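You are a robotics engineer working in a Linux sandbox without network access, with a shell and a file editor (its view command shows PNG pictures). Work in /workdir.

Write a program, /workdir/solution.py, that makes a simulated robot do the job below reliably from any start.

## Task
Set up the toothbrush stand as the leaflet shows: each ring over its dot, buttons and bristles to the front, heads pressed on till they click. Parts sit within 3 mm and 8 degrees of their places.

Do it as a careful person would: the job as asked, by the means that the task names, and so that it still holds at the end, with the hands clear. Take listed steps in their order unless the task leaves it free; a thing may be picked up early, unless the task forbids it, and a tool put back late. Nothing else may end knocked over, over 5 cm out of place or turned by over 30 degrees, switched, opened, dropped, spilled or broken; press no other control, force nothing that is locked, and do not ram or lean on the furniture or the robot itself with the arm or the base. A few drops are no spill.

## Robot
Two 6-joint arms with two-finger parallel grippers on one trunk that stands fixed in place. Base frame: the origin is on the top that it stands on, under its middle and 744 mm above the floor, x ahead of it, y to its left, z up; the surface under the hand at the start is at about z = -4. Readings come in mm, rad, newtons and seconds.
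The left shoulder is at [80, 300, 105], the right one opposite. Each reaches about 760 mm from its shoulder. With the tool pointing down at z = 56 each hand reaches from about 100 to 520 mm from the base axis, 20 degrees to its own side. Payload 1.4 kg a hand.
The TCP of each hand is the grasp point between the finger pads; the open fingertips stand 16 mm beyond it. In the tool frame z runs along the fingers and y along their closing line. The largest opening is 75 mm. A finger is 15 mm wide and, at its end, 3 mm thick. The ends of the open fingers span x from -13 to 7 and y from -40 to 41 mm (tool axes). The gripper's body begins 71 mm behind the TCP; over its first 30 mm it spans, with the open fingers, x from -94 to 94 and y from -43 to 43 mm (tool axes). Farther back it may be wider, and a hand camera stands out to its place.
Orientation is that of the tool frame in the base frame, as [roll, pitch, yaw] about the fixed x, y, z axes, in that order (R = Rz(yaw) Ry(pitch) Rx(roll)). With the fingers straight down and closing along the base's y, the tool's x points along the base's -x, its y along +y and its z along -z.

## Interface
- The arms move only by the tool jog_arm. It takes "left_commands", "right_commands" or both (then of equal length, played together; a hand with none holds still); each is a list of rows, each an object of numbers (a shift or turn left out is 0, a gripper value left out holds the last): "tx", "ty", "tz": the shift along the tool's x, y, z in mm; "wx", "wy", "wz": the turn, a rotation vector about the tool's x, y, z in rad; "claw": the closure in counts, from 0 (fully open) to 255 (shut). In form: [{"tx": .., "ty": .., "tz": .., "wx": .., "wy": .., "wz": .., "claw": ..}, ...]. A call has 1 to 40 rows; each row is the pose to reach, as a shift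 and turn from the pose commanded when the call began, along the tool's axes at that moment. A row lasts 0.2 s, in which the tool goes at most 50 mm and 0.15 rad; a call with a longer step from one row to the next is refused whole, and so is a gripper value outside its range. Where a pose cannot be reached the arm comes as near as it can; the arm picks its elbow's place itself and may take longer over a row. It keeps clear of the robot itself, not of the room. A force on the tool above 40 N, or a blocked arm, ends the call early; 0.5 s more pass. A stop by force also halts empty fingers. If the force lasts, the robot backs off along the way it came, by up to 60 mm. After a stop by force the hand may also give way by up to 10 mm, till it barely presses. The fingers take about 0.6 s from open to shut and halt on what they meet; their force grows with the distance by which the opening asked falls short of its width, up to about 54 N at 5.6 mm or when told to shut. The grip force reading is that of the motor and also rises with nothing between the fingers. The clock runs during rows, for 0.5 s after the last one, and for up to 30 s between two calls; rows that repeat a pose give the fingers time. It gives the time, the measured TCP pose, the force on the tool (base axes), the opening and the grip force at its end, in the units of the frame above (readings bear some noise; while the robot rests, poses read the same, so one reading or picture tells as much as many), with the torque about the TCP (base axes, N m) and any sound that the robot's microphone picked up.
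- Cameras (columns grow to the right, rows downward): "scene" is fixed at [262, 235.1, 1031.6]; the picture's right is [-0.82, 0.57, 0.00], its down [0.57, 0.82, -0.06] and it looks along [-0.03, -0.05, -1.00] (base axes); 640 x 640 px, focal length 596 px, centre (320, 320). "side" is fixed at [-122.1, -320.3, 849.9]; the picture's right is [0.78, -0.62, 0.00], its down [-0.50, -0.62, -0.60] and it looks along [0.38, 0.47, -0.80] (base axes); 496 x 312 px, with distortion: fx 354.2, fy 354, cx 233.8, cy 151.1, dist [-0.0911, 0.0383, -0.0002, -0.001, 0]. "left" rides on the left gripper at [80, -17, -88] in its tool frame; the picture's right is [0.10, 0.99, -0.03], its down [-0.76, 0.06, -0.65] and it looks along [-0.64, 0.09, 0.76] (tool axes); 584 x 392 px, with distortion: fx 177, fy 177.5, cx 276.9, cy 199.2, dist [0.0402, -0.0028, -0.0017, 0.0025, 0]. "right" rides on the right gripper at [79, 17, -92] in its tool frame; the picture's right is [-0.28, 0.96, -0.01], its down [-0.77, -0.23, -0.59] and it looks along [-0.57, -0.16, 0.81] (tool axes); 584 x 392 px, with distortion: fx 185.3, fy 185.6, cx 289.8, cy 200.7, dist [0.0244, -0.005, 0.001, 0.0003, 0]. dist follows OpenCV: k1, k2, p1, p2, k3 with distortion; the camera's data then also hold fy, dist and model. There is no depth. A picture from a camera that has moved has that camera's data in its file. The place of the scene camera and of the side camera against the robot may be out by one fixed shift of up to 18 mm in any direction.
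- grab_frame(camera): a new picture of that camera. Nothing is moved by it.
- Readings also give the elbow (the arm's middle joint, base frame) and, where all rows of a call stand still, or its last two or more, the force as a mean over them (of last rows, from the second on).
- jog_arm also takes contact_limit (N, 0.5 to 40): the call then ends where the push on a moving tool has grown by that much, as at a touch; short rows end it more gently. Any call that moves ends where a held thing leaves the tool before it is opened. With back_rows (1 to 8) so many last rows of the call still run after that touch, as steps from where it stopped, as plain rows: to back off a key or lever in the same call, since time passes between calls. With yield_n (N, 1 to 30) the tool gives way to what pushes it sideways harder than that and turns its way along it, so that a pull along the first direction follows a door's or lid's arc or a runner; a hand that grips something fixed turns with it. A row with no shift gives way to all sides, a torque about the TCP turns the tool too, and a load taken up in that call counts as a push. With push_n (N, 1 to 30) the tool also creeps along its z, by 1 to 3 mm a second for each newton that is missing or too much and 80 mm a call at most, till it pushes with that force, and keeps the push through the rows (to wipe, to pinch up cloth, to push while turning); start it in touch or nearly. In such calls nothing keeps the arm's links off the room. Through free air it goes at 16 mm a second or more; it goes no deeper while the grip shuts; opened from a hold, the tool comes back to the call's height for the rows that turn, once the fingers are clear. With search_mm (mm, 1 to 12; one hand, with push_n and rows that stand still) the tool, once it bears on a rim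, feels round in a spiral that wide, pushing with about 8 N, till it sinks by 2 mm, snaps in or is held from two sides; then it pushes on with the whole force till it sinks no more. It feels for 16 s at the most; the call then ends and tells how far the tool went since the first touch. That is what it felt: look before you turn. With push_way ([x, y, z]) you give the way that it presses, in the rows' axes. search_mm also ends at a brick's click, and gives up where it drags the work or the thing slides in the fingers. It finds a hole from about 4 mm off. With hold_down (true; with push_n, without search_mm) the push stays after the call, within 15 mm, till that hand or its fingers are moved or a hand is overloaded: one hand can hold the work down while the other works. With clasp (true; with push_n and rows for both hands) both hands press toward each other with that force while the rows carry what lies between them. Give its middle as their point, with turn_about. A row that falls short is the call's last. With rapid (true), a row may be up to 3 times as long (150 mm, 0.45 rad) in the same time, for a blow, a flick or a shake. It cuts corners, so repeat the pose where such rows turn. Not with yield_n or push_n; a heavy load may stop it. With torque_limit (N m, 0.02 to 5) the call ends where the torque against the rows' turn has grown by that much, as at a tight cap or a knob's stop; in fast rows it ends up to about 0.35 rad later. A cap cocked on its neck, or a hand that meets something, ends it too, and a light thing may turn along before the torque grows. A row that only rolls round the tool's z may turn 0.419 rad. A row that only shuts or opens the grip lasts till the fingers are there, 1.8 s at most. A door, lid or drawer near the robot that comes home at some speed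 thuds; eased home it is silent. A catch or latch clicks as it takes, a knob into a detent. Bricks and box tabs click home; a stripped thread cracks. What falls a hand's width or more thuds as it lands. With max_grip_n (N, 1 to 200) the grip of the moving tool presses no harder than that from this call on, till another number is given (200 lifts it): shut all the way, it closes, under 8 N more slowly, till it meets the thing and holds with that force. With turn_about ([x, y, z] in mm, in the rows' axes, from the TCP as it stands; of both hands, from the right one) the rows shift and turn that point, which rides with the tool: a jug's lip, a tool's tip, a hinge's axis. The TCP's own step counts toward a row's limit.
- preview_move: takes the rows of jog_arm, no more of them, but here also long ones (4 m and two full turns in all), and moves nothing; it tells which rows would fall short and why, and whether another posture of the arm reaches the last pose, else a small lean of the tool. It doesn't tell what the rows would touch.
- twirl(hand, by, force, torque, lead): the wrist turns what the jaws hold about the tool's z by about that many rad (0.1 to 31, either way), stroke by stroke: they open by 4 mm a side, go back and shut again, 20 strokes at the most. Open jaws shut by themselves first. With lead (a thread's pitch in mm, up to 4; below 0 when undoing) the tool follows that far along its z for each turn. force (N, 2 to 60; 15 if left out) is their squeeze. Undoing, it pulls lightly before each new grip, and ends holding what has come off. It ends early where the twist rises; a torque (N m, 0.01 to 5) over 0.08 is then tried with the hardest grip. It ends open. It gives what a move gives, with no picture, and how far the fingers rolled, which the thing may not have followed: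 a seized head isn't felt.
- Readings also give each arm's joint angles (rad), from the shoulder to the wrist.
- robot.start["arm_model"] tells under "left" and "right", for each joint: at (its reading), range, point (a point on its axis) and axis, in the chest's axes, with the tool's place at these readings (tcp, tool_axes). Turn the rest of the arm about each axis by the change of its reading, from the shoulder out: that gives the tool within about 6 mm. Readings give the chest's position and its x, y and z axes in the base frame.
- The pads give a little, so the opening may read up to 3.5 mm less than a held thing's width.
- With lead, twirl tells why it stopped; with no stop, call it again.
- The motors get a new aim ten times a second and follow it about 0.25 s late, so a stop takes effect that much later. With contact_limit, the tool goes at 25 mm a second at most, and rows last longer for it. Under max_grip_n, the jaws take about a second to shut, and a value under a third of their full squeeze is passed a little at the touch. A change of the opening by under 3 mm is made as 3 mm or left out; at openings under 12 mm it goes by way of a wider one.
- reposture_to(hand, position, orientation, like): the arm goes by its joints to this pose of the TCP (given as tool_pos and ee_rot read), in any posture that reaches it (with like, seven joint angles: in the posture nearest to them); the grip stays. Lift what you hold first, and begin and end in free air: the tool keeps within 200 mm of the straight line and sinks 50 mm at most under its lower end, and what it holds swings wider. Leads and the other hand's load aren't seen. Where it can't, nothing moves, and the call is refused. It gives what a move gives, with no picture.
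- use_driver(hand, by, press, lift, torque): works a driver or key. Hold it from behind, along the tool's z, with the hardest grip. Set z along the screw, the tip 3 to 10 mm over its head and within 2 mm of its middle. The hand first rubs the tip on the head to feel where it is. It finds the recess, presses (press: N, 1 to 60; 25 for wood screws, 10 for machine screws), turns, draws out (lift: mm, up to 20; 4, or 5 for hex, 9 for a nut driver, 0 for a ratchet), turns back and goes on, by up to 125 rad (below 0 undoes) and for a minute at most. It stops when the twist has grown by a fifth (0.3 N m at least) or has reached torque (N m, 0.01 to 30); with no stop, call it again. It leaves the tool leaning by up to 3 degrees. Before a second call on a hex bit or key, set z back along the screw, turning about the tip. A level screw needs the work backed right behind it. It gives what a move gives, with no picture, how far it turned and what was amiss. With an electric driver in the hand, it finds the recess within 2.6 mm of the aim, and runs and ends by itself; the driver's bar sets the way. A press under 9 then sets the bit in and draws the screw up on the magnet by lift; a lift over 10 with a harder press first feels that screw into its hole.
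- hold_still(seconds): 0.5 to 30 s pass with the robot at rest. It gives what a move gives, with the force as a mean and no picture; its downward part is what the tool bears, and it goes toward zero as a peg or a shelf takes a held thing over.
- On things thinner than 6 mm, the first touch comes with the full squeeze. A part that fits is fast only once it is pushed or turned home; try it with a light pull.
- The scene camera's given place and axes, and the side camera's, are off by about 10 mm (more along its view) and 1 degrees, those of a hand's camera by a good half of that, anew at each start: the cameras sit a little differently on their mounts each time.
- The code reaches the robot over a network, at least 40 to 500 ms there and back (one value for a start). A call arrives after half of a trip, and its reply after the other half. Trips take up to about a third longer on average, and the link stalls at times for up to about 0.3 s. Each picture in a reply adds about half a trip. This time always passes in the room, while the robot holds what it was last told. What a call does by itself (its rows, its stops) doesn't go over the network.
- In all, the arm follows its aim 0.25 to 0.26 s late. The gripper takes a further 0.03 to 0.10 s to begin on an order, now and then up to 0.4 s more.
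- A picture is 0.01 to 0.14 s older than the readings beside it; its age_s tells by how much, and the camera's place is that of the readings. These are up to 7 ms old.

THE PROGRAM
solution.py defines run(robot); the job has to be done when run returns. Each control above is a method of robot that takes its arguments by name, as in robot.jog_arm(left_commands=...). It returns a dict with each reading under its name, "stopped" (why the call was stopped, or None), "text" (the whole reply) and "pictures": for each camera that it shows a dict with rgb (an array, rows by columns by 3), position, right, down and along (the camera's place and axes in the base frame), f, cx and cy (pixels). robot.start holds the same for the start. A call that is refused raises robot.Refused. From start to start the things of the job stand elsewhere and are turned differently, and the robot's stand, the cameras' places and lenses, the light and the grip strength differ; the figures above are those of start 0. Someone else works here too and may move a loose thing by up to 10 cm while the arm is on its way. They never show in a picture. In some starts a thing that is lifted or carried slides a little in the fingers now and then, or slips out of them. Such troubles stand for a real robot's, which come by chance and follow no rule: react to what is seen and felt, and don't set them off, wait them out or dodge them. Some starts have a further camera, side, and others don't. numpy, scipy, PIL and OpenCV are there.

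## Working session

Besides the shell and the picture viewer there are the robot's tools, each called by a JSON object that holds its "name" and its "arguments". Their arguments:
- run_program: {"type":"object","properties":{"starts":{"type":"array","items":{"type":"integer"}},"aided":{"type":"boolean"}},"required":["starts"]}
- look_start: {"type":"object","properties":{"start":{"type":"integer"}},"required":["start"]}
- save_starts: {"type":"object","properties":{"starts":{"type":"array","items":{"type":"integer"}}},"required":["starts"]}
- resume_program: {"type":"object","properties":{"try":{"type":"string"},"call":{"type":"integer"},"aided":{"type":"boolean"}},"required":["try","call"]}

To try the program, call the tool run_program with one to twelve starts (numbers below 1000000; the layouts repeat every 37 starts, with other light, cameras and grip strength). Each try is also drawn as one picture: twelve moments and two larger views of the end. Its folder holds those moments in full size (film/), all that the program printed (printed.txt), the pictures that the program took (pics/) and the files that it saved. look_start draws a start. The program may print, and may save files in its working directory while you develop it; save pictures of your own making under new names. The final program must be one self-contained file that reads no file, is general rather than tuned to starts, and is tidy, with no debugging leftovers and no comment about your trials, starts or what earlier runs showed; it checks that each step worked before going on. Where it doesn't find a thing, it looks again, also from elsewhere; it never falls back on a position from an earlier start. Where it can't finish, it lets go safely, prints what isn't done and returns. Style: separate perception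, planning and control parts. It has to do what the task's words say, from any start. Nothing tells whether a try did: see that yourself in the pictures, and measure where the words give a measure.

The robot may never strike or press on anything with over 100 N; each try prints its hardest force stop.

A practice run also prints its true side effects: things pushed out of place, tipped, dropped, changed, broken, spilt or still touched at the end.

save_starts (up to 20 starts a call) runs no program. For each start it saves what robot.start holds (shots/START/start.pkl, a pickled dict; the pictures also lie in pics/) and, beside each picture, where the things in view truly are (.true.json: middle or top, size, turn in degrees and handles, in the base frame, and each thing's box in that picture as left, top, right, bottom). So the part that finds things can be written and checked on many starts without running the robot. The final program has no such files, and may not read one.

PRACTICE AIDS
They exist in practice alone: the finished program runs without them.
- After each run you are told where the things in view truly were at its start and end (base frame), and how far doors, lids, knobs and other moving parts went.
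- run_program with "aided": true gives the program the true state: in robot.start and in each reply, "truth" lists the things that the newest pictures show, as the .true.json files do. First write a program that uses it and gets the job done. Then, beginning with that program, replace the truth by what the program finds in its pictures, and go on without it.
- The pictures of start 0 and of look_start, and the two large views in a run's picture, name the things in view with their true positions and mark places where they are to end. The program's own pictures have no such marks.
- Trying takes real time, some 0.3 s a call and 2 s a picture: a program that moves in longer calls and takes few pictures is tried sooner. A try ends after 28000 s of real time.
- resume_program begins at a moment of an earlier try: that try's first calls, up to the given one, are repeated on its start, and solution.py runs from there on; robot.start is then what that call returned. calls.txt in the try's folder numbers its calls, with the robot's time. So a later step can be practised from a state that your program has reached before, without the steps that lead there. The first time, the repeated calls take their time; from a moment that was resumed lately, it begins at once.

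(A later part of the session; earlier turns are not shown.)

```bash
cd /workdir && cat src/26_scene.py src/24_find.py
```

```text
# ======================================================================================
# Perception: what is known of the work place
# ======================================================================================

class Scene:
    """The site, the parts found so far, and whatever else stands around."""

    SURE, LIKELY, FAINT = 0.5, 0.3, 0.2

    def __init__(self, site, palette):
        self.site, self.palette = site, palette
        self.kit = ([(CUP, "mint")] * 2 + [(HANDLE, "white")] * 3 + [(HEAD, "white")] * 3 + [(COVER, "blue")] * 3
                    + [(RING, colour) for colour in site.dot_colours])
        self.parts, self.refuted, self.clutter = [], [], []

    def others(self, part):
        return [other for other in self.parts if other is not part]

    def missing(self):
        wanted = list(self.kit)
        for part in self.parts:
            wanted.remove((part.kind, part.colour))
        return wanted

    def on_stand(self, without=None):
        return [part for part in self.others(without) if self.site.under_stand(part.middle)]

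    def forget(self, part):
        if part in self.parts:
            self.parts.remove(part)
            self.refuted.append(part)

    def is_new(self, guess):
        """Whether a guess is of a missing sort, leaves room for the known parts, and has not twice proved wrong."""
        errors = sum(old.kind is guess.kind and norm(old.middle - guess.middle) < 10 for old in self.refuted)
        return ((guess.kind, guess.colour) in self.missing() and errors < 2
                and not self.site.looks_like(guess.colour, guess.middle)
                and not any(guess.overlaps(part) for part in self.parts))

    def guesses(self, views):
        """Where some pictures might show missing parts; the likeliest come first."""
        for guess in filter(self.is_new, find_parts(self.missing(), views, self.palette, self.site, self.parts)):
            yield self.settle_on_floor(guess, best_views(views, guess.middle, 8), self.parts)

    def discover(self, views):
        """Adds the missing parts that the pictures show for sure, and returns the doubtful guesses."""
        doubtful, count = [], len(self.parts)
        for guess in self.guesses(views):
            if guess.score > self.LIKELY:
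                (self.parts if guess.score > self.SURE else doubtful).append(guess)
        return self.discover(views) if self.missing() and len(self.parts) > count else doubtful

    def settle_on_floor(self, part, views, others):
        """The best of the ways in which a part can rest where it was seen: either end up, or lying either way."""
        others = [other for other in others if not other.overlaps(part)]
        spot = np.r_[part.middle[:2], self.site.floor(part.middle)]
        direction = heading(part.pose[:3, 2])
        turns = ([lying_turn(part.kind, direction + flip) for flip in (0, np.pi)] if part.lying
                 else [np.eye(3), rot_x(np.pi)][:1 + (part.kind in (COVER, CUP))])
        choices = [replace(part, pose=resting_pose(part, turn, spot)) for turn in turns]
        choices = [fit_part(choice, views, self.palette, others, resting_freedom(choice)) for choice in choices]
        return max(choices, key=lambda choice: choice.score - 0.1 * (choice.pose[2, 2] < -0.7))

    def reconsider(self, fit, views, others):
        """A doubtful fit, or a clearly better one that lies a little aside or leans on something."""
        if fit.score > self.SURE + 0.1:
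            return fit
        size = np.sqrt(fit.kind.radius * max(fit.shape.middle[2], fit.kind.radius))
        aside = align_freely(fit, views, self.palette, others, (6, 6, 0), 0)
        fits = [(0, fit), (0.03, fit_part(aside, views, self.palette, others, resting_freedom(aside)))]
        for start in (fit, end_for_end(fit))[:1 + fit.lying]:
            leaning = align_freely(start, views, self.palette, others, 0.7 * size, 0.2)
            leaning = fit_part(leaning, views, self.palette, others, np.diag([2, 2, 2, 0.05, 0.05, 0.05]))
            fits.append((0.03, self.settle_on_floor(leaning, views, others)))
            if abs(leaning.pose[2, 2]) < np.cos(0.12) and self.site.height_of(leaning) > -4:
                fits.append((0.15, leaning))
        return max(fits, key=lambda row: row[1].score - row[0])[1]

    def levelling(self, views):
        """The small turn of all that was seen which makes the floor level and the handles plumb."""
        centre = self.site.pose[:3, 3]
        rows = [[0, 1 / 0.005, 0, 0], [0, 0, 1 / 0.003, 0]]
        for part in self.parts:
            sway = 0.03 * (part.kind is HANDLE and not part.lying)
            pose = fit_outline(part.shape, part.pose, best_views(views, part.middle, 12),
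                               np.diag([3, 3, 3, sway, sway, 0.1]), self.others(part), 2.5).pose
            rise = self.site.height_of(replace(part, pose=pose))
            rows.append(np.r_[1, (part.middle - centre)[:2], rise] / 0.7)
            if sway:
                rows += list(np.c_[np.eye(3)[1:], -pose[:2, 2]] / 0.004)
        rows, weights = np.array(rows), np.ones((len(rows), 1))
        for _ in range(5):
            plane = np.linalg.lstsq(weights * rows[:, :3], weights * rows[:, 3:])[0]
            weights = (1 + (rows[:, :3] @ plane - rows[:, 3:]) ** 2 / 4) ** -0.5
        return turned_about(centre, [-plane[2, 0], plane[1, 0], 0])

    def refit(self, views):
        site = self.site
        site.pose = site.board_pose = fit_outline(site.shape, site.pose, best_views(views, site.pose[:3, 3], 14),
                                                  np.diag([2, 2, 2, 0, 0, 0.02]), reach=2).pose
        self.parts = [self.settle_on_floor(part, best_views(views, part.middle, 8), self.parts) for part in self.parts]

    def out_of_place(self, view):
        """The parts that a picture should show plainly, but does not."""
        gone = []
        for part in self.parts:
            points = apply(part.pose, part.shape.outline(unapply(part.pose, view.eye), marks=False)[0])
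            if (view.pixel_size(part.middle) < 1.8 and len(points) > 5
                    and open_to_view(view, points, self.others(part)).mean() > 0.6
                    and sharpen(part, [view], self.palette, self.others(part), 2 * np.eye(6, 3)).score < self.FAINT):
                gone.append(part)
        return gone

    def fit_at_seat(self, part, seat, views):
        """The best fit of a part that is in its seat, or stuck at some height over it."""
        others, freedom = self.others(part), np.diag([1, 1, 1.5, 0.005, 0.005, 0.2 * part.kind.keyed])
        home = replace(part, pose=make_pose(rot_z(heading(part.pose[:3, 0])), seat[:3, 3]))
        if part.kind is HANDLE:
            home = face_forward(home, views, others)
        fits = [sharpen(replace(home, pose=shifted(home.pose, rise * UP)), views, self.palette, others, freedom)
                for rise in (0, 9, 18)]
        best = max(fits, key=lambda fit: fit.score + 0.07 * (fit is fits[0]))
        return follow_bristles(best, views) if part.kind is HEAD else best

    def fit_stand(self, views, pivot, held=None, doubt=1.3):
        """Fits the stand with all that is on it; the pose of the fit is its motion."""
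        return fit_outline(Group(self.site, self.on_stand(held)), np.eye(4), views,
                           np.diag([doubt, doubt, 1.3, 0.003, 0.003, doubt / 400]), [held] * bool(held), 2 + doubt, pivot)

    def move_stand(self, pose):
        """Takes the stand, with all that is on it, to a new place on the board."""
        level = make_pose(rot_z(heading(pose[:3, 0])), np.r_[pose[:2, 3], self.site.pose[2, 3]])
        motion = level @ invert(self.site.pose)
        for thing in self.on_stand() + [self.site]:
            thing.pose = motion @ thing.pose

    def map_clutter(self, views, landmarks):
        """Notes, as outlines with heights, the leaflet, the board's holders and pegs, and other things nearby."""
        site, level = self.site, self.site.pose[2, 3]
        local = unapply(site.pose, landmarks)
        loose = np.array([norm(landmarks[:, :2] - part.middle[:2]) < 45 for part in self.parts]).any(0)
        raised = (local[:, 2] > 15) & ~loose
        behind = raised & (site.inside_board(landmarks) > 0) & (local[:, 0] < -190)
        self.clutter = [(point + circle(35, 0, around(8)), point[2] + 15)
                        for point in landmarks[raised & ~site.in_work_area(landmarks) & ~behind]]
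        self.clutter += [(part.middle + circle(20, 0, around(12)), level + 13) for part in self.parts
                         if part.kind is HANDLE and not part.lying]
        corner = np.array([site.board_edges[0], site.board_edges[2], 0])
        pegs = corner + site.scale * (PEGS_FROM_BOARD_CORNER[:, None] + circle(*PEG_SIZE, around(8)))
        self.clutter += [(peg, peg[0, 2]) for peg in apply(site.board_pose, pegs)]
        slope, foot = stats.siegelslopes(local[behind, 0], local[behind, 2])
        sheet = local[behind & (abs(local[:, 0] - foot - slope * local[:, 2]) < 5)]
        left, right = sheet[:, 1].min() - 35, sheet[:, 1].max() + 35
        for height in np.arange(0, sheet[:, 2].max() + 30, 6):
            strip = itertools.product((foot + slope * height, foot + slope * height - 150), (left, right), (0,))
            self.clutter.append((apply(site.pose, list(strip)), level + height + 6))
        ground = level_grid((-110, site.pose[1, 3] - 660), (640, site.pose[1, 3] + 660), 6, level + 15)
        tints, counts = common_tints(views, ground)
        cloth = ndimage.binary_opening((self.palette.likeness("blue", tints) > 0.5) & (counts > 0), iterations=4)
        depths = 6 * ndimage.distance_transform_edt(cloth)
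        self.clutter += [(point + circle(5, 0, around(4)), level + min(15 + depth, 60))
                         for point, depth in zip(ground[cloth], depths[cloth])]


# ======================================================================================
# Perception: finding the stand and the parts
# ======================================================================================

@dataclass(eq=False)
class Part:
    """A part as it was last seen."""
    kind: Kind
    colour: str
    shape: Shape
    pose: np.ndarray
    score: float = 0.0

    def __str__(self):
        return f"{self.colour} {self.kind.name}"

    @property
    def middle(self):
        return apply(self.pose, self.shape.middle)

    @property
    def lying(self):
        return abs(self.pose[2, 2]) < 0.7

    def hides(self, eye, points):
        rays, offset = unit(points - eye), self.middle - eye
        if (norm(np.cross(rays, offset)) > self.shape.middle[2] + self.kind.radius).all():
            return np.zeros(len(points), bool)
        return self.shape.hides(unapply(self.pose, eye), unapply(self.pose, points), 1.0)

    def overlaps(self, other):
        mine, theirs = (apply(part.pose, part.shape.discs[:, :3]) for part in (self, other))
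        return (norm(mine[:, None] - theirs) < 0.6 * (self.shape.discs[:, 6:7] + other.shape.discs[:, 6])).any()


class Group:
    """Several things that are fitted as one, in the base frame."""

    def __init__(self, site, parts):
        self.things, self.parts = [site] + parts, parts

    def outline(self, eye):
        rows = []
        for thing in self.things:
            points, outward = thing.shape.outline(unapply(thing.pose, eye))
            row = np.hstack([apply(thing.pose, points), outward @ thing.pose[:3, :3].T])
            for part in self.parts:
                row = row if part is thing else row[~part.hides(eye, row[:, :3])]
            rows.append(row)
        return np.hsplit(np.vstack(rows), 2)


class Site:
    """The stand and the board under it. The stand's x points to its front, its y to the robot's right."""

    BOARD_THICKNESS, BOARD_BORDER = 9.0, 8.0

    def __init__(self, pose, scale, dot_colours):
        self.pose, self.scale, self.dot_colours = pose, scale, dot_colours
        self.shape = stand_shape(scale)
        self.board_pose, self.board_edges = pose, (np.inf, np.inf, np.inf)

    def spot(self, point):
        return self.pose @ make_pose(position=self.scale * np.array(point))

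    def inside_board(self, points):
        """How far points lie inside the board's front, left and right edge."""
        front, right, _ = np.moveaxis(unapply(self.board_pose, points), -1, 0)
        return np.min([edge - out for edge, out in zip(self.board_edges, (front, -right, right))], 0)

    def floor(self, points):
        """The height of what a thing would rest on at some points: the table, the board or the stand's plate."""
        rise = np.select([self.under_stand(points), self.inside_board(points) < 0], [PLATE_TOP, -self.BOARD_THICKNESS])
        return self.board_pose[2, 3] + self.scale * rise

    def height_of(self, part):
        """How far a part floats over the floor."""
        points = apply(part.pose, part.shape.creases[:, 0])
        return points[:, 2].min() - self.floor(points).min()

    def under_stand(self, points):
        return (abs(unapply(self.pose, points)[..., :2]) < self.scale * np.add(PLATE_CORNER, PLATE[0][0] - 3)).all(-1)

    def looks_like(self, colour, points):
        """Which points lie where the stand itself has a colour."""
        if colour in self.dot_colours:
            return norm((points - self.spot(DOTS[self.dot_colours.index(colour)])[:3, 3])[..., :2]) < DOT_RADIUS
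        return self.under_stand(points) & (colour == "white")

    def far_off(self, points):
        """Which points lie so far from the board that walls may stand there."""
        return (self.inside_board(points) < -240) | (unapply(self.board_pose, points)[..., 0] < -380)

    def next_door(self, points):
        """Which points lie left of the board, where the table goes on to the next work place."""
        front, right, _ = np.moveaxis(unapply(self.board_pose, points), -1, 0)
        return (right < -self.board_edges[1] - 45) & (front > -190)

    def in_work_area(self, points):
        before_board = unapply(self.board_pose, points)[..., 0] > self.board_edges[0] + 25
        return ~self.far_off(points) & (before_board | ~self.next_door(points))


def best_views(views, point, count):
    seeing = [view for view in views if open_to_view(view, point + circle(8, 0, around(4)), ()).sum() > 2]
    return sorted(seeing, key=lambda view: norm(view.eye - point) / view.focal[0])[:count]


def find_stand(views, palette):
    """Looks for a long white plate with three dots of different colours."""
    step = 3.0
    grid = level_grid((40, -650), (600, 650), step, PLATE_TOP)
    tints, counts = common_tints(views, grid)
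    plates = ndimage.binary_fill_holes((palette.likeness("white", tints) > 0.5) & (counts > 1))
    plates = cv2.morphologyEx(plates.astype(np.uint8), cv2.MORPH_OPEN,
                              cv2.getStructuringElement(cv2.MORPH_ELLIPSE, (17, 17)))
    labels, count = ndimage.label(plates)
    for label in range(1, count + 1):
        centre, sides, angle = cv2.minAreaRect(grid[labels == label, :2].astype(np.float32))
        scale = max(sides) / (2 * (PLATE_CORNER[1] + PLATE[0][0]))
        if not (0.8 < scale < 1.25 and 2.3 < max(sides) / min(sides) < 4):
            continue
        near = best_views(views, np.r_[centre, PLATE_TOP], 14)
        front = np.radians(angle) + np.pi / 2 * (sides[0] > sides[1])
        fits = [fit_outline(stand_shape(scale), make_pose(rot_z(front + flip), np.r_[centre, height]), near,
                            np.diag([8, 8, 8, 0, 0, 0.05]), reach=7, growth=0.05)
                for flip in (0, np.pi) for height in (-6, 2, 10)]
        fit = max(fits, key=lambda fit: fit.support)
        dots = apply(fit.pose, scale * fit.growth * (DOTS[:, None] + circle(4, 0, around(8))))
        colours = np.median(common_tints(near, dots)[0], 1)
        likeness = np.array([palette.likeness(name, colours) for name in palette.DOT_COLOURS])
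        if likeness.max(1).min() > 0.5:
            names = [palette.DOT_COLOURS[k] for k in likeness.argmax(0)]
            palette.colours.update(zip(names, colours))
            return Site(fit.pose, scale * fit.growth, names)
    return None


def find_board(views, palette, site):
    """Finds the light border of the board around the stand, and the colours of board and table."""
    distances, edges, insides, outsides = np.arange(0, 300, 1.5), [], [], []
    for direction, start, widths in (((1, 0, 0), 58, (-250, 250)), ((0, -1, 0), 200, (-200, 40)),
                                     ((0, 1, 0), 200, (-40, 200))):
        lines = ((start + distances)[:, None, None] * np.array(direction)
                 + np.linspace(*widths, 60)[:, None] * np.cross(UP, direction))
        profile = np.median(common_tints(views, apply(site.pose, site.scale * lines))[0], 1)
        rise = (profile[4:] - profile[:-4]) @ [0, -1, 10]
        border = np.argmax(rise > min(0.25, 0.6 * rise.max())) + 3
        edges.append(site.scale * (start + distances[border] + site.BOARD_BORDER))
        insides.append(profile[max(border - 40, 0):border - 2])
        outsides.append(profile[border + 12:border + 28])
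    site.board_edges = tuple(edges)
    palette.colours.update(board=np.median(np.vstack(insides), 0), table=np.median(np.vstack(outsides), 0))


def resting_pose(part, rotation, spot):
    """The pose in which a part, so turned, has its middle over a spot of the floor."""
    lowest = (part.shape.creases[:, 0] @ rotation[2]).min()
    return make_pose(rotation, spot - np.r_[(rotation @ part.shape.middle)[:2], lowest])


def lying_turn(kind, direction, roll=0.0):
    return rot_z(direction) @ rot_y(np.pi / 2 - kind.taper) @ rot_z(roll)


def colour_contrast(part, views, palette, others=(), shifts=np.zeros((1, 3)), band=0.0):
    """How much more of a part's colour lies just inside its outline than outside, for some shifts of it."""
    total, weight = np.zeros(len(shifts)), 1e-6
    for view in views:
        points, outward = part.shape.outline(unapply(part.pose, view.eye), marks=False)
        every = slice(None, None, len(points) // 40 + 1)
        points, outward = apply(part.pose, points[every]), outward[every] @ part.pose[:3, :3].T
        seen, pixel = open_to_view(view, points, others), view.pixel_size(part.middle)
        if seen.sum() > 5:
            step = outward[seen] * max(band, 1.6 * pixel, 1.4, 0.13 * part.kind.radius)
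            pixels = view.project(np.vstack([points[seen] - step, points[seen] + step]) + shifts[:, None])
            contrast = palette.contrast(part.colour, *np.hsplit(view.sample(view.tints, pixels), 2))
            one_sided = norm(contrast @ (outward[seen] - outward[seen].mean(0))) / seen.sum()
            worth = seen.mean() * min(1.0, 1.2 / pixel) ** 2
            total, weight = total + worth * (contrast.mean(1) - 0.7 * one_sided), weight + worth
    return total / max(weight, 0.3)


def align_by_colour(part, spot, lying, views, palette, others):
    """The best resting pose of a part near a spot."""
    def trial(direction, centre, along, across):
        rotation = lying_turn(part.kind, direction) if lying else part.pose[:3, :3]
        shifts = level_grid((-2, -2), (3, 3), 1, 0).reshape(-1, 3) * [along, across, 0] @ rot_z(direction).T
        moved = replace(part, pose=resting_pose(part, rotation, centre))
        scores = colour_contrast(moved, views, palette, others, shifts, band=0.8 * across)
        return scores.max(), direction, centre + shifts[scores.argmax()], rotation

    across = 0.3 * part.kind.radius
    along, turn = max(across, 0.25 * part.shape.middle[2] * lying), np.pi / 8
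    trials = [trial(direction, spot, along, across) for direction in around(16 if lying else 1)]
    for _ in range(3):
        _, direction, centre, _ = max(trials, key=lambda row: row[0])
        along, across, turn = 0.55 * along, 0.55 * across, 0.5 * turn
        trials = [trial(direction + side * turn, centre, along, across) for side in ((-1, 0, 1) if lying else (0,))]
    score, _, centre, rotation = max(trials, key=lambda row: row[0])
    return replace(part, pose=resting_pose(part, rotation, centre), score=score)


def align_freely(part, views, palette, others, step, sway):
    """A part moved, in ever smaller steps along each axis, and tilted by some sway, to where its colour shows best."""
    shifts = np.unique(np.array(list(itertools.product((-1, -0.5, 0, 0.5, 1), repeat=3))) * step, axis=0)
    tilts = np.unique(level_grid((-1, -1), (2, 2), 1, 0).reshape(-1, 3) * sway, axis=0)
    for share in 0.72 ** np.arange(7):
        trials = [replace(part, pose=part.pose @ turned_about(part.shape.middle, share * tilt)) for tilt in tilts]
        scores = np.array([colour_contrast(trial, views, palette, others, share * shifts, 0.45 * share * part.kind.radius)
                           for trial in trials])
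        trial, shift = np.unravel_index((scores - 1e-4 * norm(shifts) - 1e-3 * norm(tilts)[:, None]).argmax(), scores.shape)
        part = replace(part, pose=shifted(trials[trial].pose, share * shifts[shift]))
    return part


def end_for_end(part):
    return replace(part, pose=part.pose @ turned_about(part.shape.middle, [np.pi, 0, 0]))


def turned_on_axis(part, angle):
    return replace(part, pose=part.pose @ make_pose(rot_z(angle)))


def face_forward(part, views, others):
    """A handle or head turned about its axis to where its dark panel or its blue bristles show."""
    angles, scale = around(72), part.shape.scale
    if part.kind is HANDLE:
        marked = circle(HANDLE.radius, np.linspace(55, 90, 5)[:, None], angles)
        plain = circle(HANDLE.radius - 1, np.linspace(106, 114, 5)[:, None], angles)
    else:
        marked = circle(np.linspace(5, 8.5, 5)[:, None], BRUSH_HEIGHT, angles)
        plain = circle(np.linspace(-2.5, -0.5, 5)[:, None], BRUSH_HEIGHT, angles)
    points = apply(part.pose, scale * np.vstack([marked, plain]))
    total, weight = np.zeros(72), np.full(72, 0.1)
    for view in views:
        step = np.subtract(*view.sample(view.tints, view.project(points)).reshape(2, 5, 72, 3).mean(1))
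        worth = open_to_view(view, points[2], others) * open_to_view(view, points[7], others) / view.pixel_size(points[2, 0]) ** 2
        if part.kind is HANDLE:
            facing = (unit(view.eye - points[2]) * (circle(1, 0, angles) @ part.pose[:3, :3].T)).sum(1)
            worth, sign = worth * np.maximum(facing - 0.12, 0), np.clip(step @ [-2, 2, -10] - 0.6, -0.4, 0.4)
        else:
            sign = step @ [-1, 1, 0]
        total, weight = total + worth * sign, weight + worth
    return turned_on_axis(part, angles[ndimage.gaussian_filter1d(total / weight, 5, mode="wrap").argmax()])


def follow_bristles(part, views):
    """A head turned a little, so that its brush runs along the stripes between the tufts."""
    turns = np.linspace(-0.35, 0.35, 71)
    strength = np.zeros(len(turns))
    for view in views:
        sight = unit(unapply(part.pose, view.eye) - part.shape.scale * BRUSH_HEIGHT * UP)
        stripes = circle(5.0, np.linspace(3.6, 7.8, 6)[:, None], np.arctan2(sight[1], -sight[2]) + np.linspace(-1, 1, 25))
        stripes = part.shape.scale * (stripes @ rot_y(np.pi / 2).T + BRUSH_HEIGHT * UP).reshape(-1, 3)
        middle = stripes.mean(0)
        points = apply(part.pose, middle + (stripes - middle) @ rot_z(-turns))
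        grey = view.sample(view.levels, view.project(points))[..., 0].reshape(len(turns), 6, 25)
        strength += (np.diff(grey.mean(1)) ** 2).mean(1) * (1 - sight[0] ** 2)
    part = turned_on_axis(part, turns[ndimage.gaussian_filter1d(strength, 5).argmax()])
    part.dbg = strength.max()
    return part


def resting_freedom(part, shift=3.0):
    """The likely errors of a part that rests on the floor."""
    freedom = np.diag([shift, shift, 0.7, 0, 0, 0.3 * (part.lying or part.kind.keyed)])
    if part.lying:
        freedom[3:, 3] = 0.3 * part.kind.keyed * part.pose[:3, 2]
        freedom[3:, 4] = 0.02 * np.cross(UP, part.pose[:3, 2])
    return freedom


def sharpen(part, views, palette, others, freedom):
    """A part fitted to the edges in some pictures, and scored by its edges and its colour."""
    reach = max([3.0] + [min(2.2 / view.pixel_size(part.middle), 5) for view in views])
    fit = fit_outline(part.shape, part.pose, views, freedom, others, reach)
    part = replace(part, pose=fit.pose)
    part.score = np.sqrt(max(colour_contrast(part, views, palette, others)[0], 0) * max(fit.support - 0.25, 0) / 0.75)
    part.dbg = (colour_contrast(part, views, palette, others)[0], fit.support)
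    return part


def fit_part(part, views, palette, others, freedom):
    """A part fitted to some pictures; where it has a front, that is found anew."""
    if part.kind.keyed:
        part = face_forward(sharpen(part, views, palette, others, freedom), views, others)
    return sharpen(part, views, palette, others, freedom)


def find_parts(wanted, views, palette, site, known=()):
    """Looks all over the work area for loose parts of some kinds and colours; the likeliest come first."""
    step = 3.0
    ground = level_grid((-110, site.pose[1, 3] - 600), (640, site.pose[1, 3] + 600), step, 0)
    ground[..., 2] = site.floor(ground)
    overhead = functools.cache(lambda height: common_tints(views, ground + height * UP))
    found = []
    for (kind, colour), lying in itertools.product(dict.fromkeys(wanted), (False, True)):
        model = Part(kind, colour, part_shape(kind, site.scale), site.pose)
        height = 1.3 * kind.radius if lying else kind.plainest
        tints, counts = overhead(min((8, 24, 64, 110), key=lambda level: abs(level - height)))
        patch, around_it = (cv2.GaussianBlur(tints, (0, 0), share * kind.radius / step) for share in (0.4, 2.0))
        blobs = palette.contrast(colour, patch, around_it) * (counts > 0)
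        for part in known:
            blobs *= norm(ground[..., :2] - part.middle[:2]) > part.kind.radius
        blobs = cv2.GaussianBlur(blobs.astype(np.float32), (0, 0), 0.5 * kind.radius / step)
        blobs -= cv2.GaussianBlur(blobs, (0, 0), 2.0 * kind.radius / step)
        peaks = (blobs == ndimage.maximum_filter(blobs, int(2 * kind.radius / step) | 1)) & (blobs > 0.1)
        peaks &= site.in_work_area(ground) & ~site.looks_like(colour, ground)
        guesses = []
        for spot in ground[peaks][np.argsort(-blobs[peaks])][:10 if lying else 40]:
            near = best_views(views, spot + 0.6 * height * UP, 8)
            guesses.append((align_by_colour(model, spot, lying, near, palette, known), near))
        for guess, near in sorted(guesses, key=lambda row: -row[0].score)[:8]:
            if guess.score > 0.15:
                found.append(fit_part(guess, near, palette, known, resting_freedom(guess)))
    return sorted(found, key=lambda part: -part.score)
```

```bash
cd /workdir && cat src/50_arm.py src/65_porter.py
```

```text
# ======================================================================================
# Control: the arms
# ======================================================================================

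class Arm:
    """Moves one soft arm. Tool poses that go in and out are true ones, not those of the motors."""

    ROWS_PER_CALL = 40
    STIFFNESS = np.array([100.0, 100.0, 100.0, 10.0, 10.0, 10.0])
    USUAL_DRAG = 1e-3 * np.array([[6, 9, 12, 11, 10, 8], [-6, -10, -13, -14, -10, -8]])

    def __init__(self, robot, hand):
        self.robot, self.hand = robot, hand
        self.kinematics = Kinematics(robot.start, hand)
        self.reading = robot.start
        self.command, self.anchored = self.joints, False
        self.first_picture = robot.start["pictures"].get(hand) or self.picture()
        self.calibration = ArmCalibration(self.kinematics, invert(self.read_pose) @ View(hand, self.first_picture).pose)
        self.shape = ArmShape(self.kinematics, self.calibration.mount)
        self.drag = self.USUAL_DRAG

    @property
    def read_pose(self):
        rotation = Rotation.from_euler("xyz", self.reading[self.hand + "_ee_rot"]).as_matrix()
        return make_pose(rotation, self.reading[self.hand + "_tool_pos"])

    @property
    def joints(self):
        return self.kinematics.solve(self.read_pose)

    @property
    def true_joints(self):
        return self.calibration.true_joints(Posture(self.joints, self.command - self.joints))

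    @property
    def tool(self):
        return self.calibration.tool_at(self.true_joints)

    @property
    def opening(self):
        return self.reading[self.hand + "_gripper_width"]

    @property
    def force(self):
        return np.array(self.reading[self.hand + "_wrist_force"])

    def picture(self):
        return self.robot.grab_frame(camera=self.hand)["pictures"][self.hand]

    def clouds(self, joints=None):
        """The arm as convex clouds of points, in its present posture or another."""
        joints = self.true_joints if joints is None else joints
        pieces = self.shape.whole(joints, self.calibration.tool_at(joints), self.opening)
        return [apply(pose, hull.rim) for hull, pose in pieces]

    def lens(self):
        """What the camera can see past the fingers, in the tool's frame."""
        view = View(self.hand, self.first_picture)
        view.pose = self.calibration.mount
        view.block([apply(pose, hull.rim) for hull, pose in self.shape.hand(np.eye(4), self.opening)], 3)
        return view

    def anchor(self, commands=()):
        """Makes the commanded pose known, by asking outright for one of some motor postures or the present one."""
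        self.command, self.anchored = self.joints, False
        for command in [*commands, self.joints]:
            pose = self.kinematics.pose(command)
            with contextlib.suppress(self.robot.Refused):
                self.reading = self.robot.reposture_to(
                    hand=self.hand, position=pose[:3, 3].tolist(), like=self.reading[self.hand + "_joint angles"],
                    orientation=Rotation.from_matrix(pose[:3, :3]).as_euler("xyz").tolist())
                self.command, self.anchored = command, True
                return

    def rows_for(self, commands, opening=None):
        steps = invert(self.kinematics.pose(self.command)) @ self.kinematics.pose(commands)
        claw = {} if opening is None else {"claw": float(np.clip((76 - opening) / 0.3, 0, 255))}
        return {self.hand + "_commands": [dict(zip(("tx", "ty", "tz", "wx", "wy", "wz"), row), **claw)
                                          for row in np.hstack([steps[:, :3, 3], rot_log(steps[:, :3, :3])]).tolist()]}

    def accepts(self, postures):
        """Whether the robot would let the arm into some postures, coming from above."""
        commands = self.calibration.motor_joints(np.array(postures))
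        stops = [self.command, np.r_[self.command[0], READY[1:]], np.r_[commands[0, 0], READY[1:]], commands[0]]
        way = np.vstack([np.linspace(first, last, 12)[1:] for first, last in itertools.pairwise(stops)])
        try:
            reply = self.robot.preview_move(**self.rows_for(np.vstack([way, commands])))
        except self.robot.Refused:
            return False
        short = re.search(r"fall short: row ([\d, ]+)", reply["text"])
        return not short or int(short[1].split(",")[-1]) <= len(way)

    def play(self, commands, opening=None, **options):
        """Sends motor postures, one a row."""
        for first in range(0, len(commands), self.ROWS_PER_CALL):
            way = np.array([self.command, *commands[first:first + self.ROWS_PER_CALL]])
            try:
                self.reading = self.robot.jog_arm(**self.rows_for(way[1:], opening), **options)
            except self.robot.Refused as refusal:
                raise Trouble(f"a move of the {self.hand} arm was refused: {refusal}") from None
            self.command = way[-1]
            reasons = [text for key, text in self.reading.items() if text and (key == "stopped" or "out of reach" in key)]
            if reasons:
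                reached = norm((way - self.joints) * Reach.LEVERS).argmin()
                self.anchor(way[max(reached - 1, 0)::-1][:2])
                raise Trouble(f"the {self.hand} arm was stopped: {reasons[0]}")

    def rows_between(self, first, last, stride):
        """Postures from one to another, so spaced that the tool goes one stride in each row."""
        poses = self.kinematics.pose(np.linspace(first, last, 9))
        steps = invert(poses[:-1]) @ poses[1:]
        length = 8 * np.maximum(norm(steps[:, :3, 3]), 330 * norm(rot_log(steps[:, :3, :3]))).max()
        return list(np.linspace(first, last, int(max(length, 250 * abs(last - first).max()) / stride) + 2)[1:])

    def command_for(self, target, motion):
        """The motor command that brings the true joints to a target against their friction."""
        share = np.clip(0.5 + motion / 0.003, 0, 1)
        pull = share * self.drag[0] + (1 - share) * self.drag[1]
        return 2 * target - self.calibration.true_joints(Posture(target, pull)) + pull

    def follow(self, waypoints, stride=35.0, pause=0):
        """Moves through true joint postures, and learns the joints' friction from where it ends."""
        here, command, rows = self.true_joints, self.command, []
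        for target in waypoints:
            motion, here = target - here, target
            rows += [command] * pause * bool(rows) + self.rows_between(command, self.command_for(target, motion), stride)
            command = rows[-1]
        self.play(rows + [command] * 3)
        surprise = np.clip(self.command - self.joints - self.drag, -0.012, 0.012) * [motion > 0.004, motion < -0.004]
        self.drag = self.USUAL_DRAG * np.clip((self.drag + 0.4 * surprise) / self.USUAL_DRAG, 0.25, 1.7)

    def settle(self, tool, point=(0, 0, 0), tolerance=0.8, tries=7):
        """Nudges the tool until a point that rides with it is where the tool pose asks; returns the miss."""
        for left in range(tries, -1, -1):
            miss = norm((apply(self.tool, point) - apply(tool, point)) * [1, 1, 0.7])
            turn = norm(rot_log(self.tool[:3, :3].T @ tool[:3, :3]))
            if not left or max(miss, 50 * turn) < tolerance or miss > 5 and left < tries - 1:
                return miss
            self.glide(tool)
            tolerance *= 1.15

    def glide(self, tool, stride=12.0, point=(0, 0, 0)):
        """Moves to a tool pose so that a point that rides with the tool goes straight."""
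        rider = make_pose(position=point)
        here, there = self.tool @ rider, tool @ rider
        length = max(norm(there[:3, 3] - here[:3, 3]), 150 * norm(rot_log(here[:3, :3].T @ there[:3, :3])))
        poses = blend(here, there, np.linspace(0, 1, int(length / 12) + 2)[1:]) @ invert(rider)
        waypoints = self.calibration.joints_for(poses)
        if self.calibration.slack(waypoints).min() < 0:
            raise Trouble(f"a straight move is out of the {self.hand} arm's reach")
        self.follow(waypoints, stride)

    def set_opening(self, opening, **options):
        try:
            self.play([self.command] * 3, opening, **options)
        except Trouble:
            self.anchor()
            self.play([self.command] * 3, opening, **options)

    def press_down(self, tool, most):
        """Bears down harder and harder over a tool pose until something clicks or gives way, then eases off.

        Returns whether the click came.
        """
        trim, push, clicked, easing = np.zeros(6), 3.0, False, False
        while push > -3:
            points, axes, flange = self.kinematics.frames(self.true_joints)
            torques = 1e-3 * max(push, 0) * np.cross(axes, flange[:3, 3] - points) @ UP
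            bent = self.true_joints + 0.7 * self.calibration.sag * torques
            height = self.calibration.tool_at(bent)[2, 3] - tool[2, 3]
            error = self.calibration.joints_for(shifted(tool, height * UP)) - bent
            if not np.isfinite(error).all():
                raise Trouble(f"the {self.hand} arm cannot press here")
            trim += 0.6 * error
            self.play([self.joints + error + trim - torques / self.STIFFNESS] * 2)
            clicked |= any(sound in str(self.reading.get("heard")) for sound in ("snap", "click"))
            easing |= clicked or push >= most or height < -1.5 * SNAP_TRAVEL
            debug("   press", push, self.force, self.calibration.tool_at(self.true_joints + 0.7 * self.calibration.sag * torques)[:3, 3] - tool[:3, 3], clicked)
            push += -4 if easing else 3
        return clicked


class Rig:
    """Both arms. One works at a time, while the other waits folded over its own foot."""

    NARROW, ARM_GAP = 14.0, 112.0

    def __init__(self, robot):
        self.arms = {hand: Arm(robot, hand) for hand in HANDS}
        self.arm = self.arms["left"]
        self.berths = {hand: READY for hand in HANDS}
        self.terrain = None
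        self.held, self.grip = None, None

    def other(self, arm):
        return self.arms[HANDS[arm.hand == "left"]]

    def unfold(self):
        """Lifts the hands from where they start, and folds the arms."""
        for arm in self.arms.values():
            position = arm.tool[:3, 3]
            outward = unit((position - arm.kinematics.base) * [1, 1, 0])
            tipped = turned_about(position, 0.55 * np.cross(outward, UP)) @ arm.tool
            arm.glide(shifted(tipped, (255 - position[2]) * UP), stride=20)
            arm.anchor()
            arm.set_opening(self.NARROW)
            arm.follow([np.r_[arm.true_joints[0], READY[1:]], READY], stride=45)

    def look(self):
        arm = self.arm
        view = View(arm.hand, arm.picture())
        joints = arm.kinematics.solve(view.pose @ invert(arm.calibration.stated_mount))
        view.posture, view.opening = Posture(joints, arm.command - joints), arm.opening
        view.pose = arm.calibration.tool_at(arm.calibration.true_joints(view.posture)) @ arm.calibration.mount
        self.mask(view, 2)
        return view

    def mask(self, view, margin):
        """Marks where the robot shows in a picture."""
        arm = self.arms[view.name]
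        view.tool = view.pose @ invert(arm.calibration.mount)
        own = arm.shape.hand(view.tool, view.opening) + arm.shape.limbs(arm.calibration.true_joints(view.posture))
        view.block([apply(pose, hull.rim) for hull, pose in own] + self.other(arm).clouds(), margin)

    def reach(self, arm, without=None, opening=None):
        """What an arm can do among the known things, with what it holds, while the other arm is in its berth."""
        parts = [part for part in self.terrain.scene.parts if part not in (without, self.held)]
        load = None
        if self.held not in (None, without) and arm is self.arm:
            load = unapply(self.grip, self.held.shape.rims().reshape(-1, 3))
        other, padding = self.other(arm), circle(self.ARM_GAP, self.ARM_GAP, around(8))[:, None]
        clouds = [np.vstack(cloud + padding) for cloud in other.clouds(self.berths[other.hand])]
        return Reach(arm.calibration, arm.shape, self.terrain.with_things(parts, clouds), opening or arm.opening, load)

    def track_held(self):
        if self.held:
            self.held.pose = self.arm.tool @ invert(self.grip)

    def travel(self, joints):
        arm = self.arm
        arm.follow(self.reach(arm).path(arm.true_joints, joints), 25 if self.held else 38, pause=1)
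        if not arm.anchored:
            arm.anchor()

    def choose_berths(self):
        """Turns each folded arm aside, as far as no wall is near."""
        for hand, arm in self.arms.items():
            postures = np.linspace(ASIDE, READY, 5) * MIRRORS[hand]
            self.berths[hand] = postures[np.minimum(self.reach(arm).clearance(postures), 22).argmax()]
            self.arm = arm
            self.park()

    def park(self):
        berth = self.berths[self.arm.hand]
        if abs(self.arm.true_joints - berth).max() > 0.05:
            self.travel(berth)

    def use(self, hand):
        if hand != self.arm.hand:
            self.park()
            self.arm = self.arms[hand]
        return self.arm


# ======================================================================================
# Control: moving parts
# ======================================================================================

class Porter:
    """Takes parts, carries them and sets them down."""

    NUDGES = ((0, 0), (-2.5, 0), (2.5, 0), (0, 2.3), (0, -2.3), (-4.5, 0), (4.5, 0))
    JAM = np.array([6.0, 6.0, 4.5])

    def __init__(self, rig, scout):
        self.rig, self.scout, self.scene = rig, scout, scout.scene
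        self.hold = self.origin = self.lift = None

    def is_holding(self):
        return -8 < self.rig.arm.opening - self.hold.width < 3.5

    def take(self, part, transfer):
        """Grips a part and lifts it clear."""
        rig, arm = self.rig, self.rig.use(transfer.hand)
        self.hold, tool, tips = transfer.hold, part.pose @ transfer.grip, (0, 0, 12)
        if arm.opening > self.hold.opening + 3:
            arm.set_opening(self.hold.opening)
        rig.travel(standoff(rig.reach(arm, opening=self.hold.opening), tool))
        arm.set_opening(self.hold.opening)
        self.scout.watch()
        arm.settle(shifted(tool, 5 * UP), tips, tries=6)
        miss = arm.settle(tool, tips, 1.2, tries=2)
        debug("at grip", [self.scout.glance()], self.scene, part, miss, arm.force)
        if miss > 5:
            raise Trouble(f"the fingers do not get to the {part}")
        arm.set_opening(-1, max_grip_n=HANDLINGS[part.kind].squeeze)
        debug("gripped", arm.opening, self.hold.width, arm.force)
        if not self.is_holding():
            self.scout.lose(part)
            self.let_go()
            raise Trouble(f"the fingers missed the {part}")
        rig.held, rig.grip = part, self.hold.squared(invert(part.pose) @ arm.tool)
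        self.origin, self.lift = part.pose, lift_for(part, self.scene.site)
        arm.glide(shifted(arm.tool, self.lift * UP))
        debug("lifted", rig.track_held(), part, arm.opening)

    def hover(self, goal, height):
        """Carries the held part to above a goal."""
        rig = self.rig
        rig.travel(rig.arm.calibration.joints_for(shifted(goal @ rig.grip, height * UP)))
        if not self.is_holding():
            raise Trouble(f"the {rig.held} has slipped")

    def lower(self, goal, plunge, entry=np.zeros(3)):
        """Lowers the held part step by step. Where it is held up, the hand eases off and that height is returned."""
        arm, foot = self.rig.arm, invert(self.rig.grip)[:3, 3]
        heights = np.r_[plunge + 8, plunge + 2.5, np.linspace(plunge - 2, -0.5, int(plunge / 9.5) + 2)[plunge < 3:]]
        for step, height in enumerate(heights):
            aim = shifted(goal @ self.rig.grip, height * UP + entry * (height > plunge / 2))
            arm.glide(aim, 6, foot)
            if step == 1:
                arm.settle(aim, foot, tries=5)
            miss = apply(arm.tool, foot) - apply(aim, foot)
            debug("   lower", height, miss, arm.force)
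            if norm(np.maximum(miss, [-99, -99, 0]) * [step > 0, step > 0, 1] / self.JAM) > 1:
                arm.glide(shifted(aim, miss[2] * UP), 6, foot)
                return height + miss[2]
        return 0.0

    def set_down(self, pose, lift=HOVER):
        self.hover(pose, lift)
        self.lower(pose, lift - HOVER)
        self.let_go()

    def sight(self, goal):
        """A seat as the hand's camera sees it from above, and the direction of that view."""
        view, part = self.scout.glance(), self.rig.held
        view.doubt, foot = 0.05, part.pose[:3, 3]
        debug("hover", [view], self.scene, part, self.rig.arm.opening)
        fit = self.scene.fit_stand([view], foot, part)
        if fit.support < 0.4 and self.scene.site not in self.scout.cleared:
            raise Trouble("the stand seems to have been moved")
        shift, ray = (apply(fit.pose, foot) - foot) * (fit.support >= 0.4), unit(foot - view.eye)
        debug("   target", fit.support, fit.seen, shift, shift @ ray)
        return shifted(goal, shift - 0.5 * (shift @ ray) * ray), heading(ray)

    def seat(self, goal):
        """Puts the held part in its seat; a head is pressed until it clicks.

        Where that fails, the part is lifted and tried again a little aside.
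        """
        arm, part = self.rig.arm, self.rig.held
        handling, loose = HANDLINGS[part.kind], SNAP_TRAVEL * (part.kind is HEAD)
        self.hover(goal, handling.plunge + HOVER)
        goal, direction = self.sight(goal)
        for count, nudge in enumerate(self.NUDGES):
            aim = shifted(goal, rot_z(direction) @ np.r_[nudge, loose])
            if self.lower(aim, handling.plunge - loose, handling.entry * self.scene.site.pose[:3, 0]) <= handling.catch:
                debug("down", [self.scout.glance()], self.scene, part)
                if part.kind is not HEAD or arm.press_down(aim @ self.rig.grip, min(36 + 2 * count, 45)):
                    return self.let_go()
            debug("jam", [self.scout.glance()], self.scene, part)
            arm.glide(shifted(aim @ self.rig.grip, (handling.plunge - loose + HOVER) * UP))
        raise Trouble(f"the {part} does not go down")

    def let_go(self):
        """Opens the fingers and draws the hand back."""
        rig, arm = self.rig, self.rig.arm
        rig.track_held()
        rig.held = None
        arm.set_opening(self.hold.opening)
        self.draw_back()

    def draw_back(self):
        arm, reach = self.rig.arm, self.rig.reach(self.rig.arm)
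        if reach.clearance(arm.true_joints[None])[0] < 16:
            arm.glide(arm.calibration.tool_at(standoff(reach, arm.tool)))

    def put_back(self):
        """Returns the held part to where it was taken."""
        arm = self.rig.arm
        if self.rig.reach(arm).clearance(arm.true_joints[None])[0] < 4:
            arm.glide(shifted(arm.tool, HANDLINGS[self.rig.held.kind].plunge * UP))
        self.set_down(self.origin, self.lift)

    def abandon(self):
        """Lowers the held part where it is, as far as there is room, and lets go."""
        arm = self.rig.arm
        poses = shifted(arm.tool, -np.arange(0, 300, 3)[:, None] * UP)
        free = np.logical_and.accumulate(self.rig.reach(arm).clearance(arm.calibration.joints_for(poses[1:])) > 0)
        with contextlib.suppress(Trouble):
            arm.glide(poses[free.sum()])
        with contextlib.suppress(Trouble):
            self.let_go()
```

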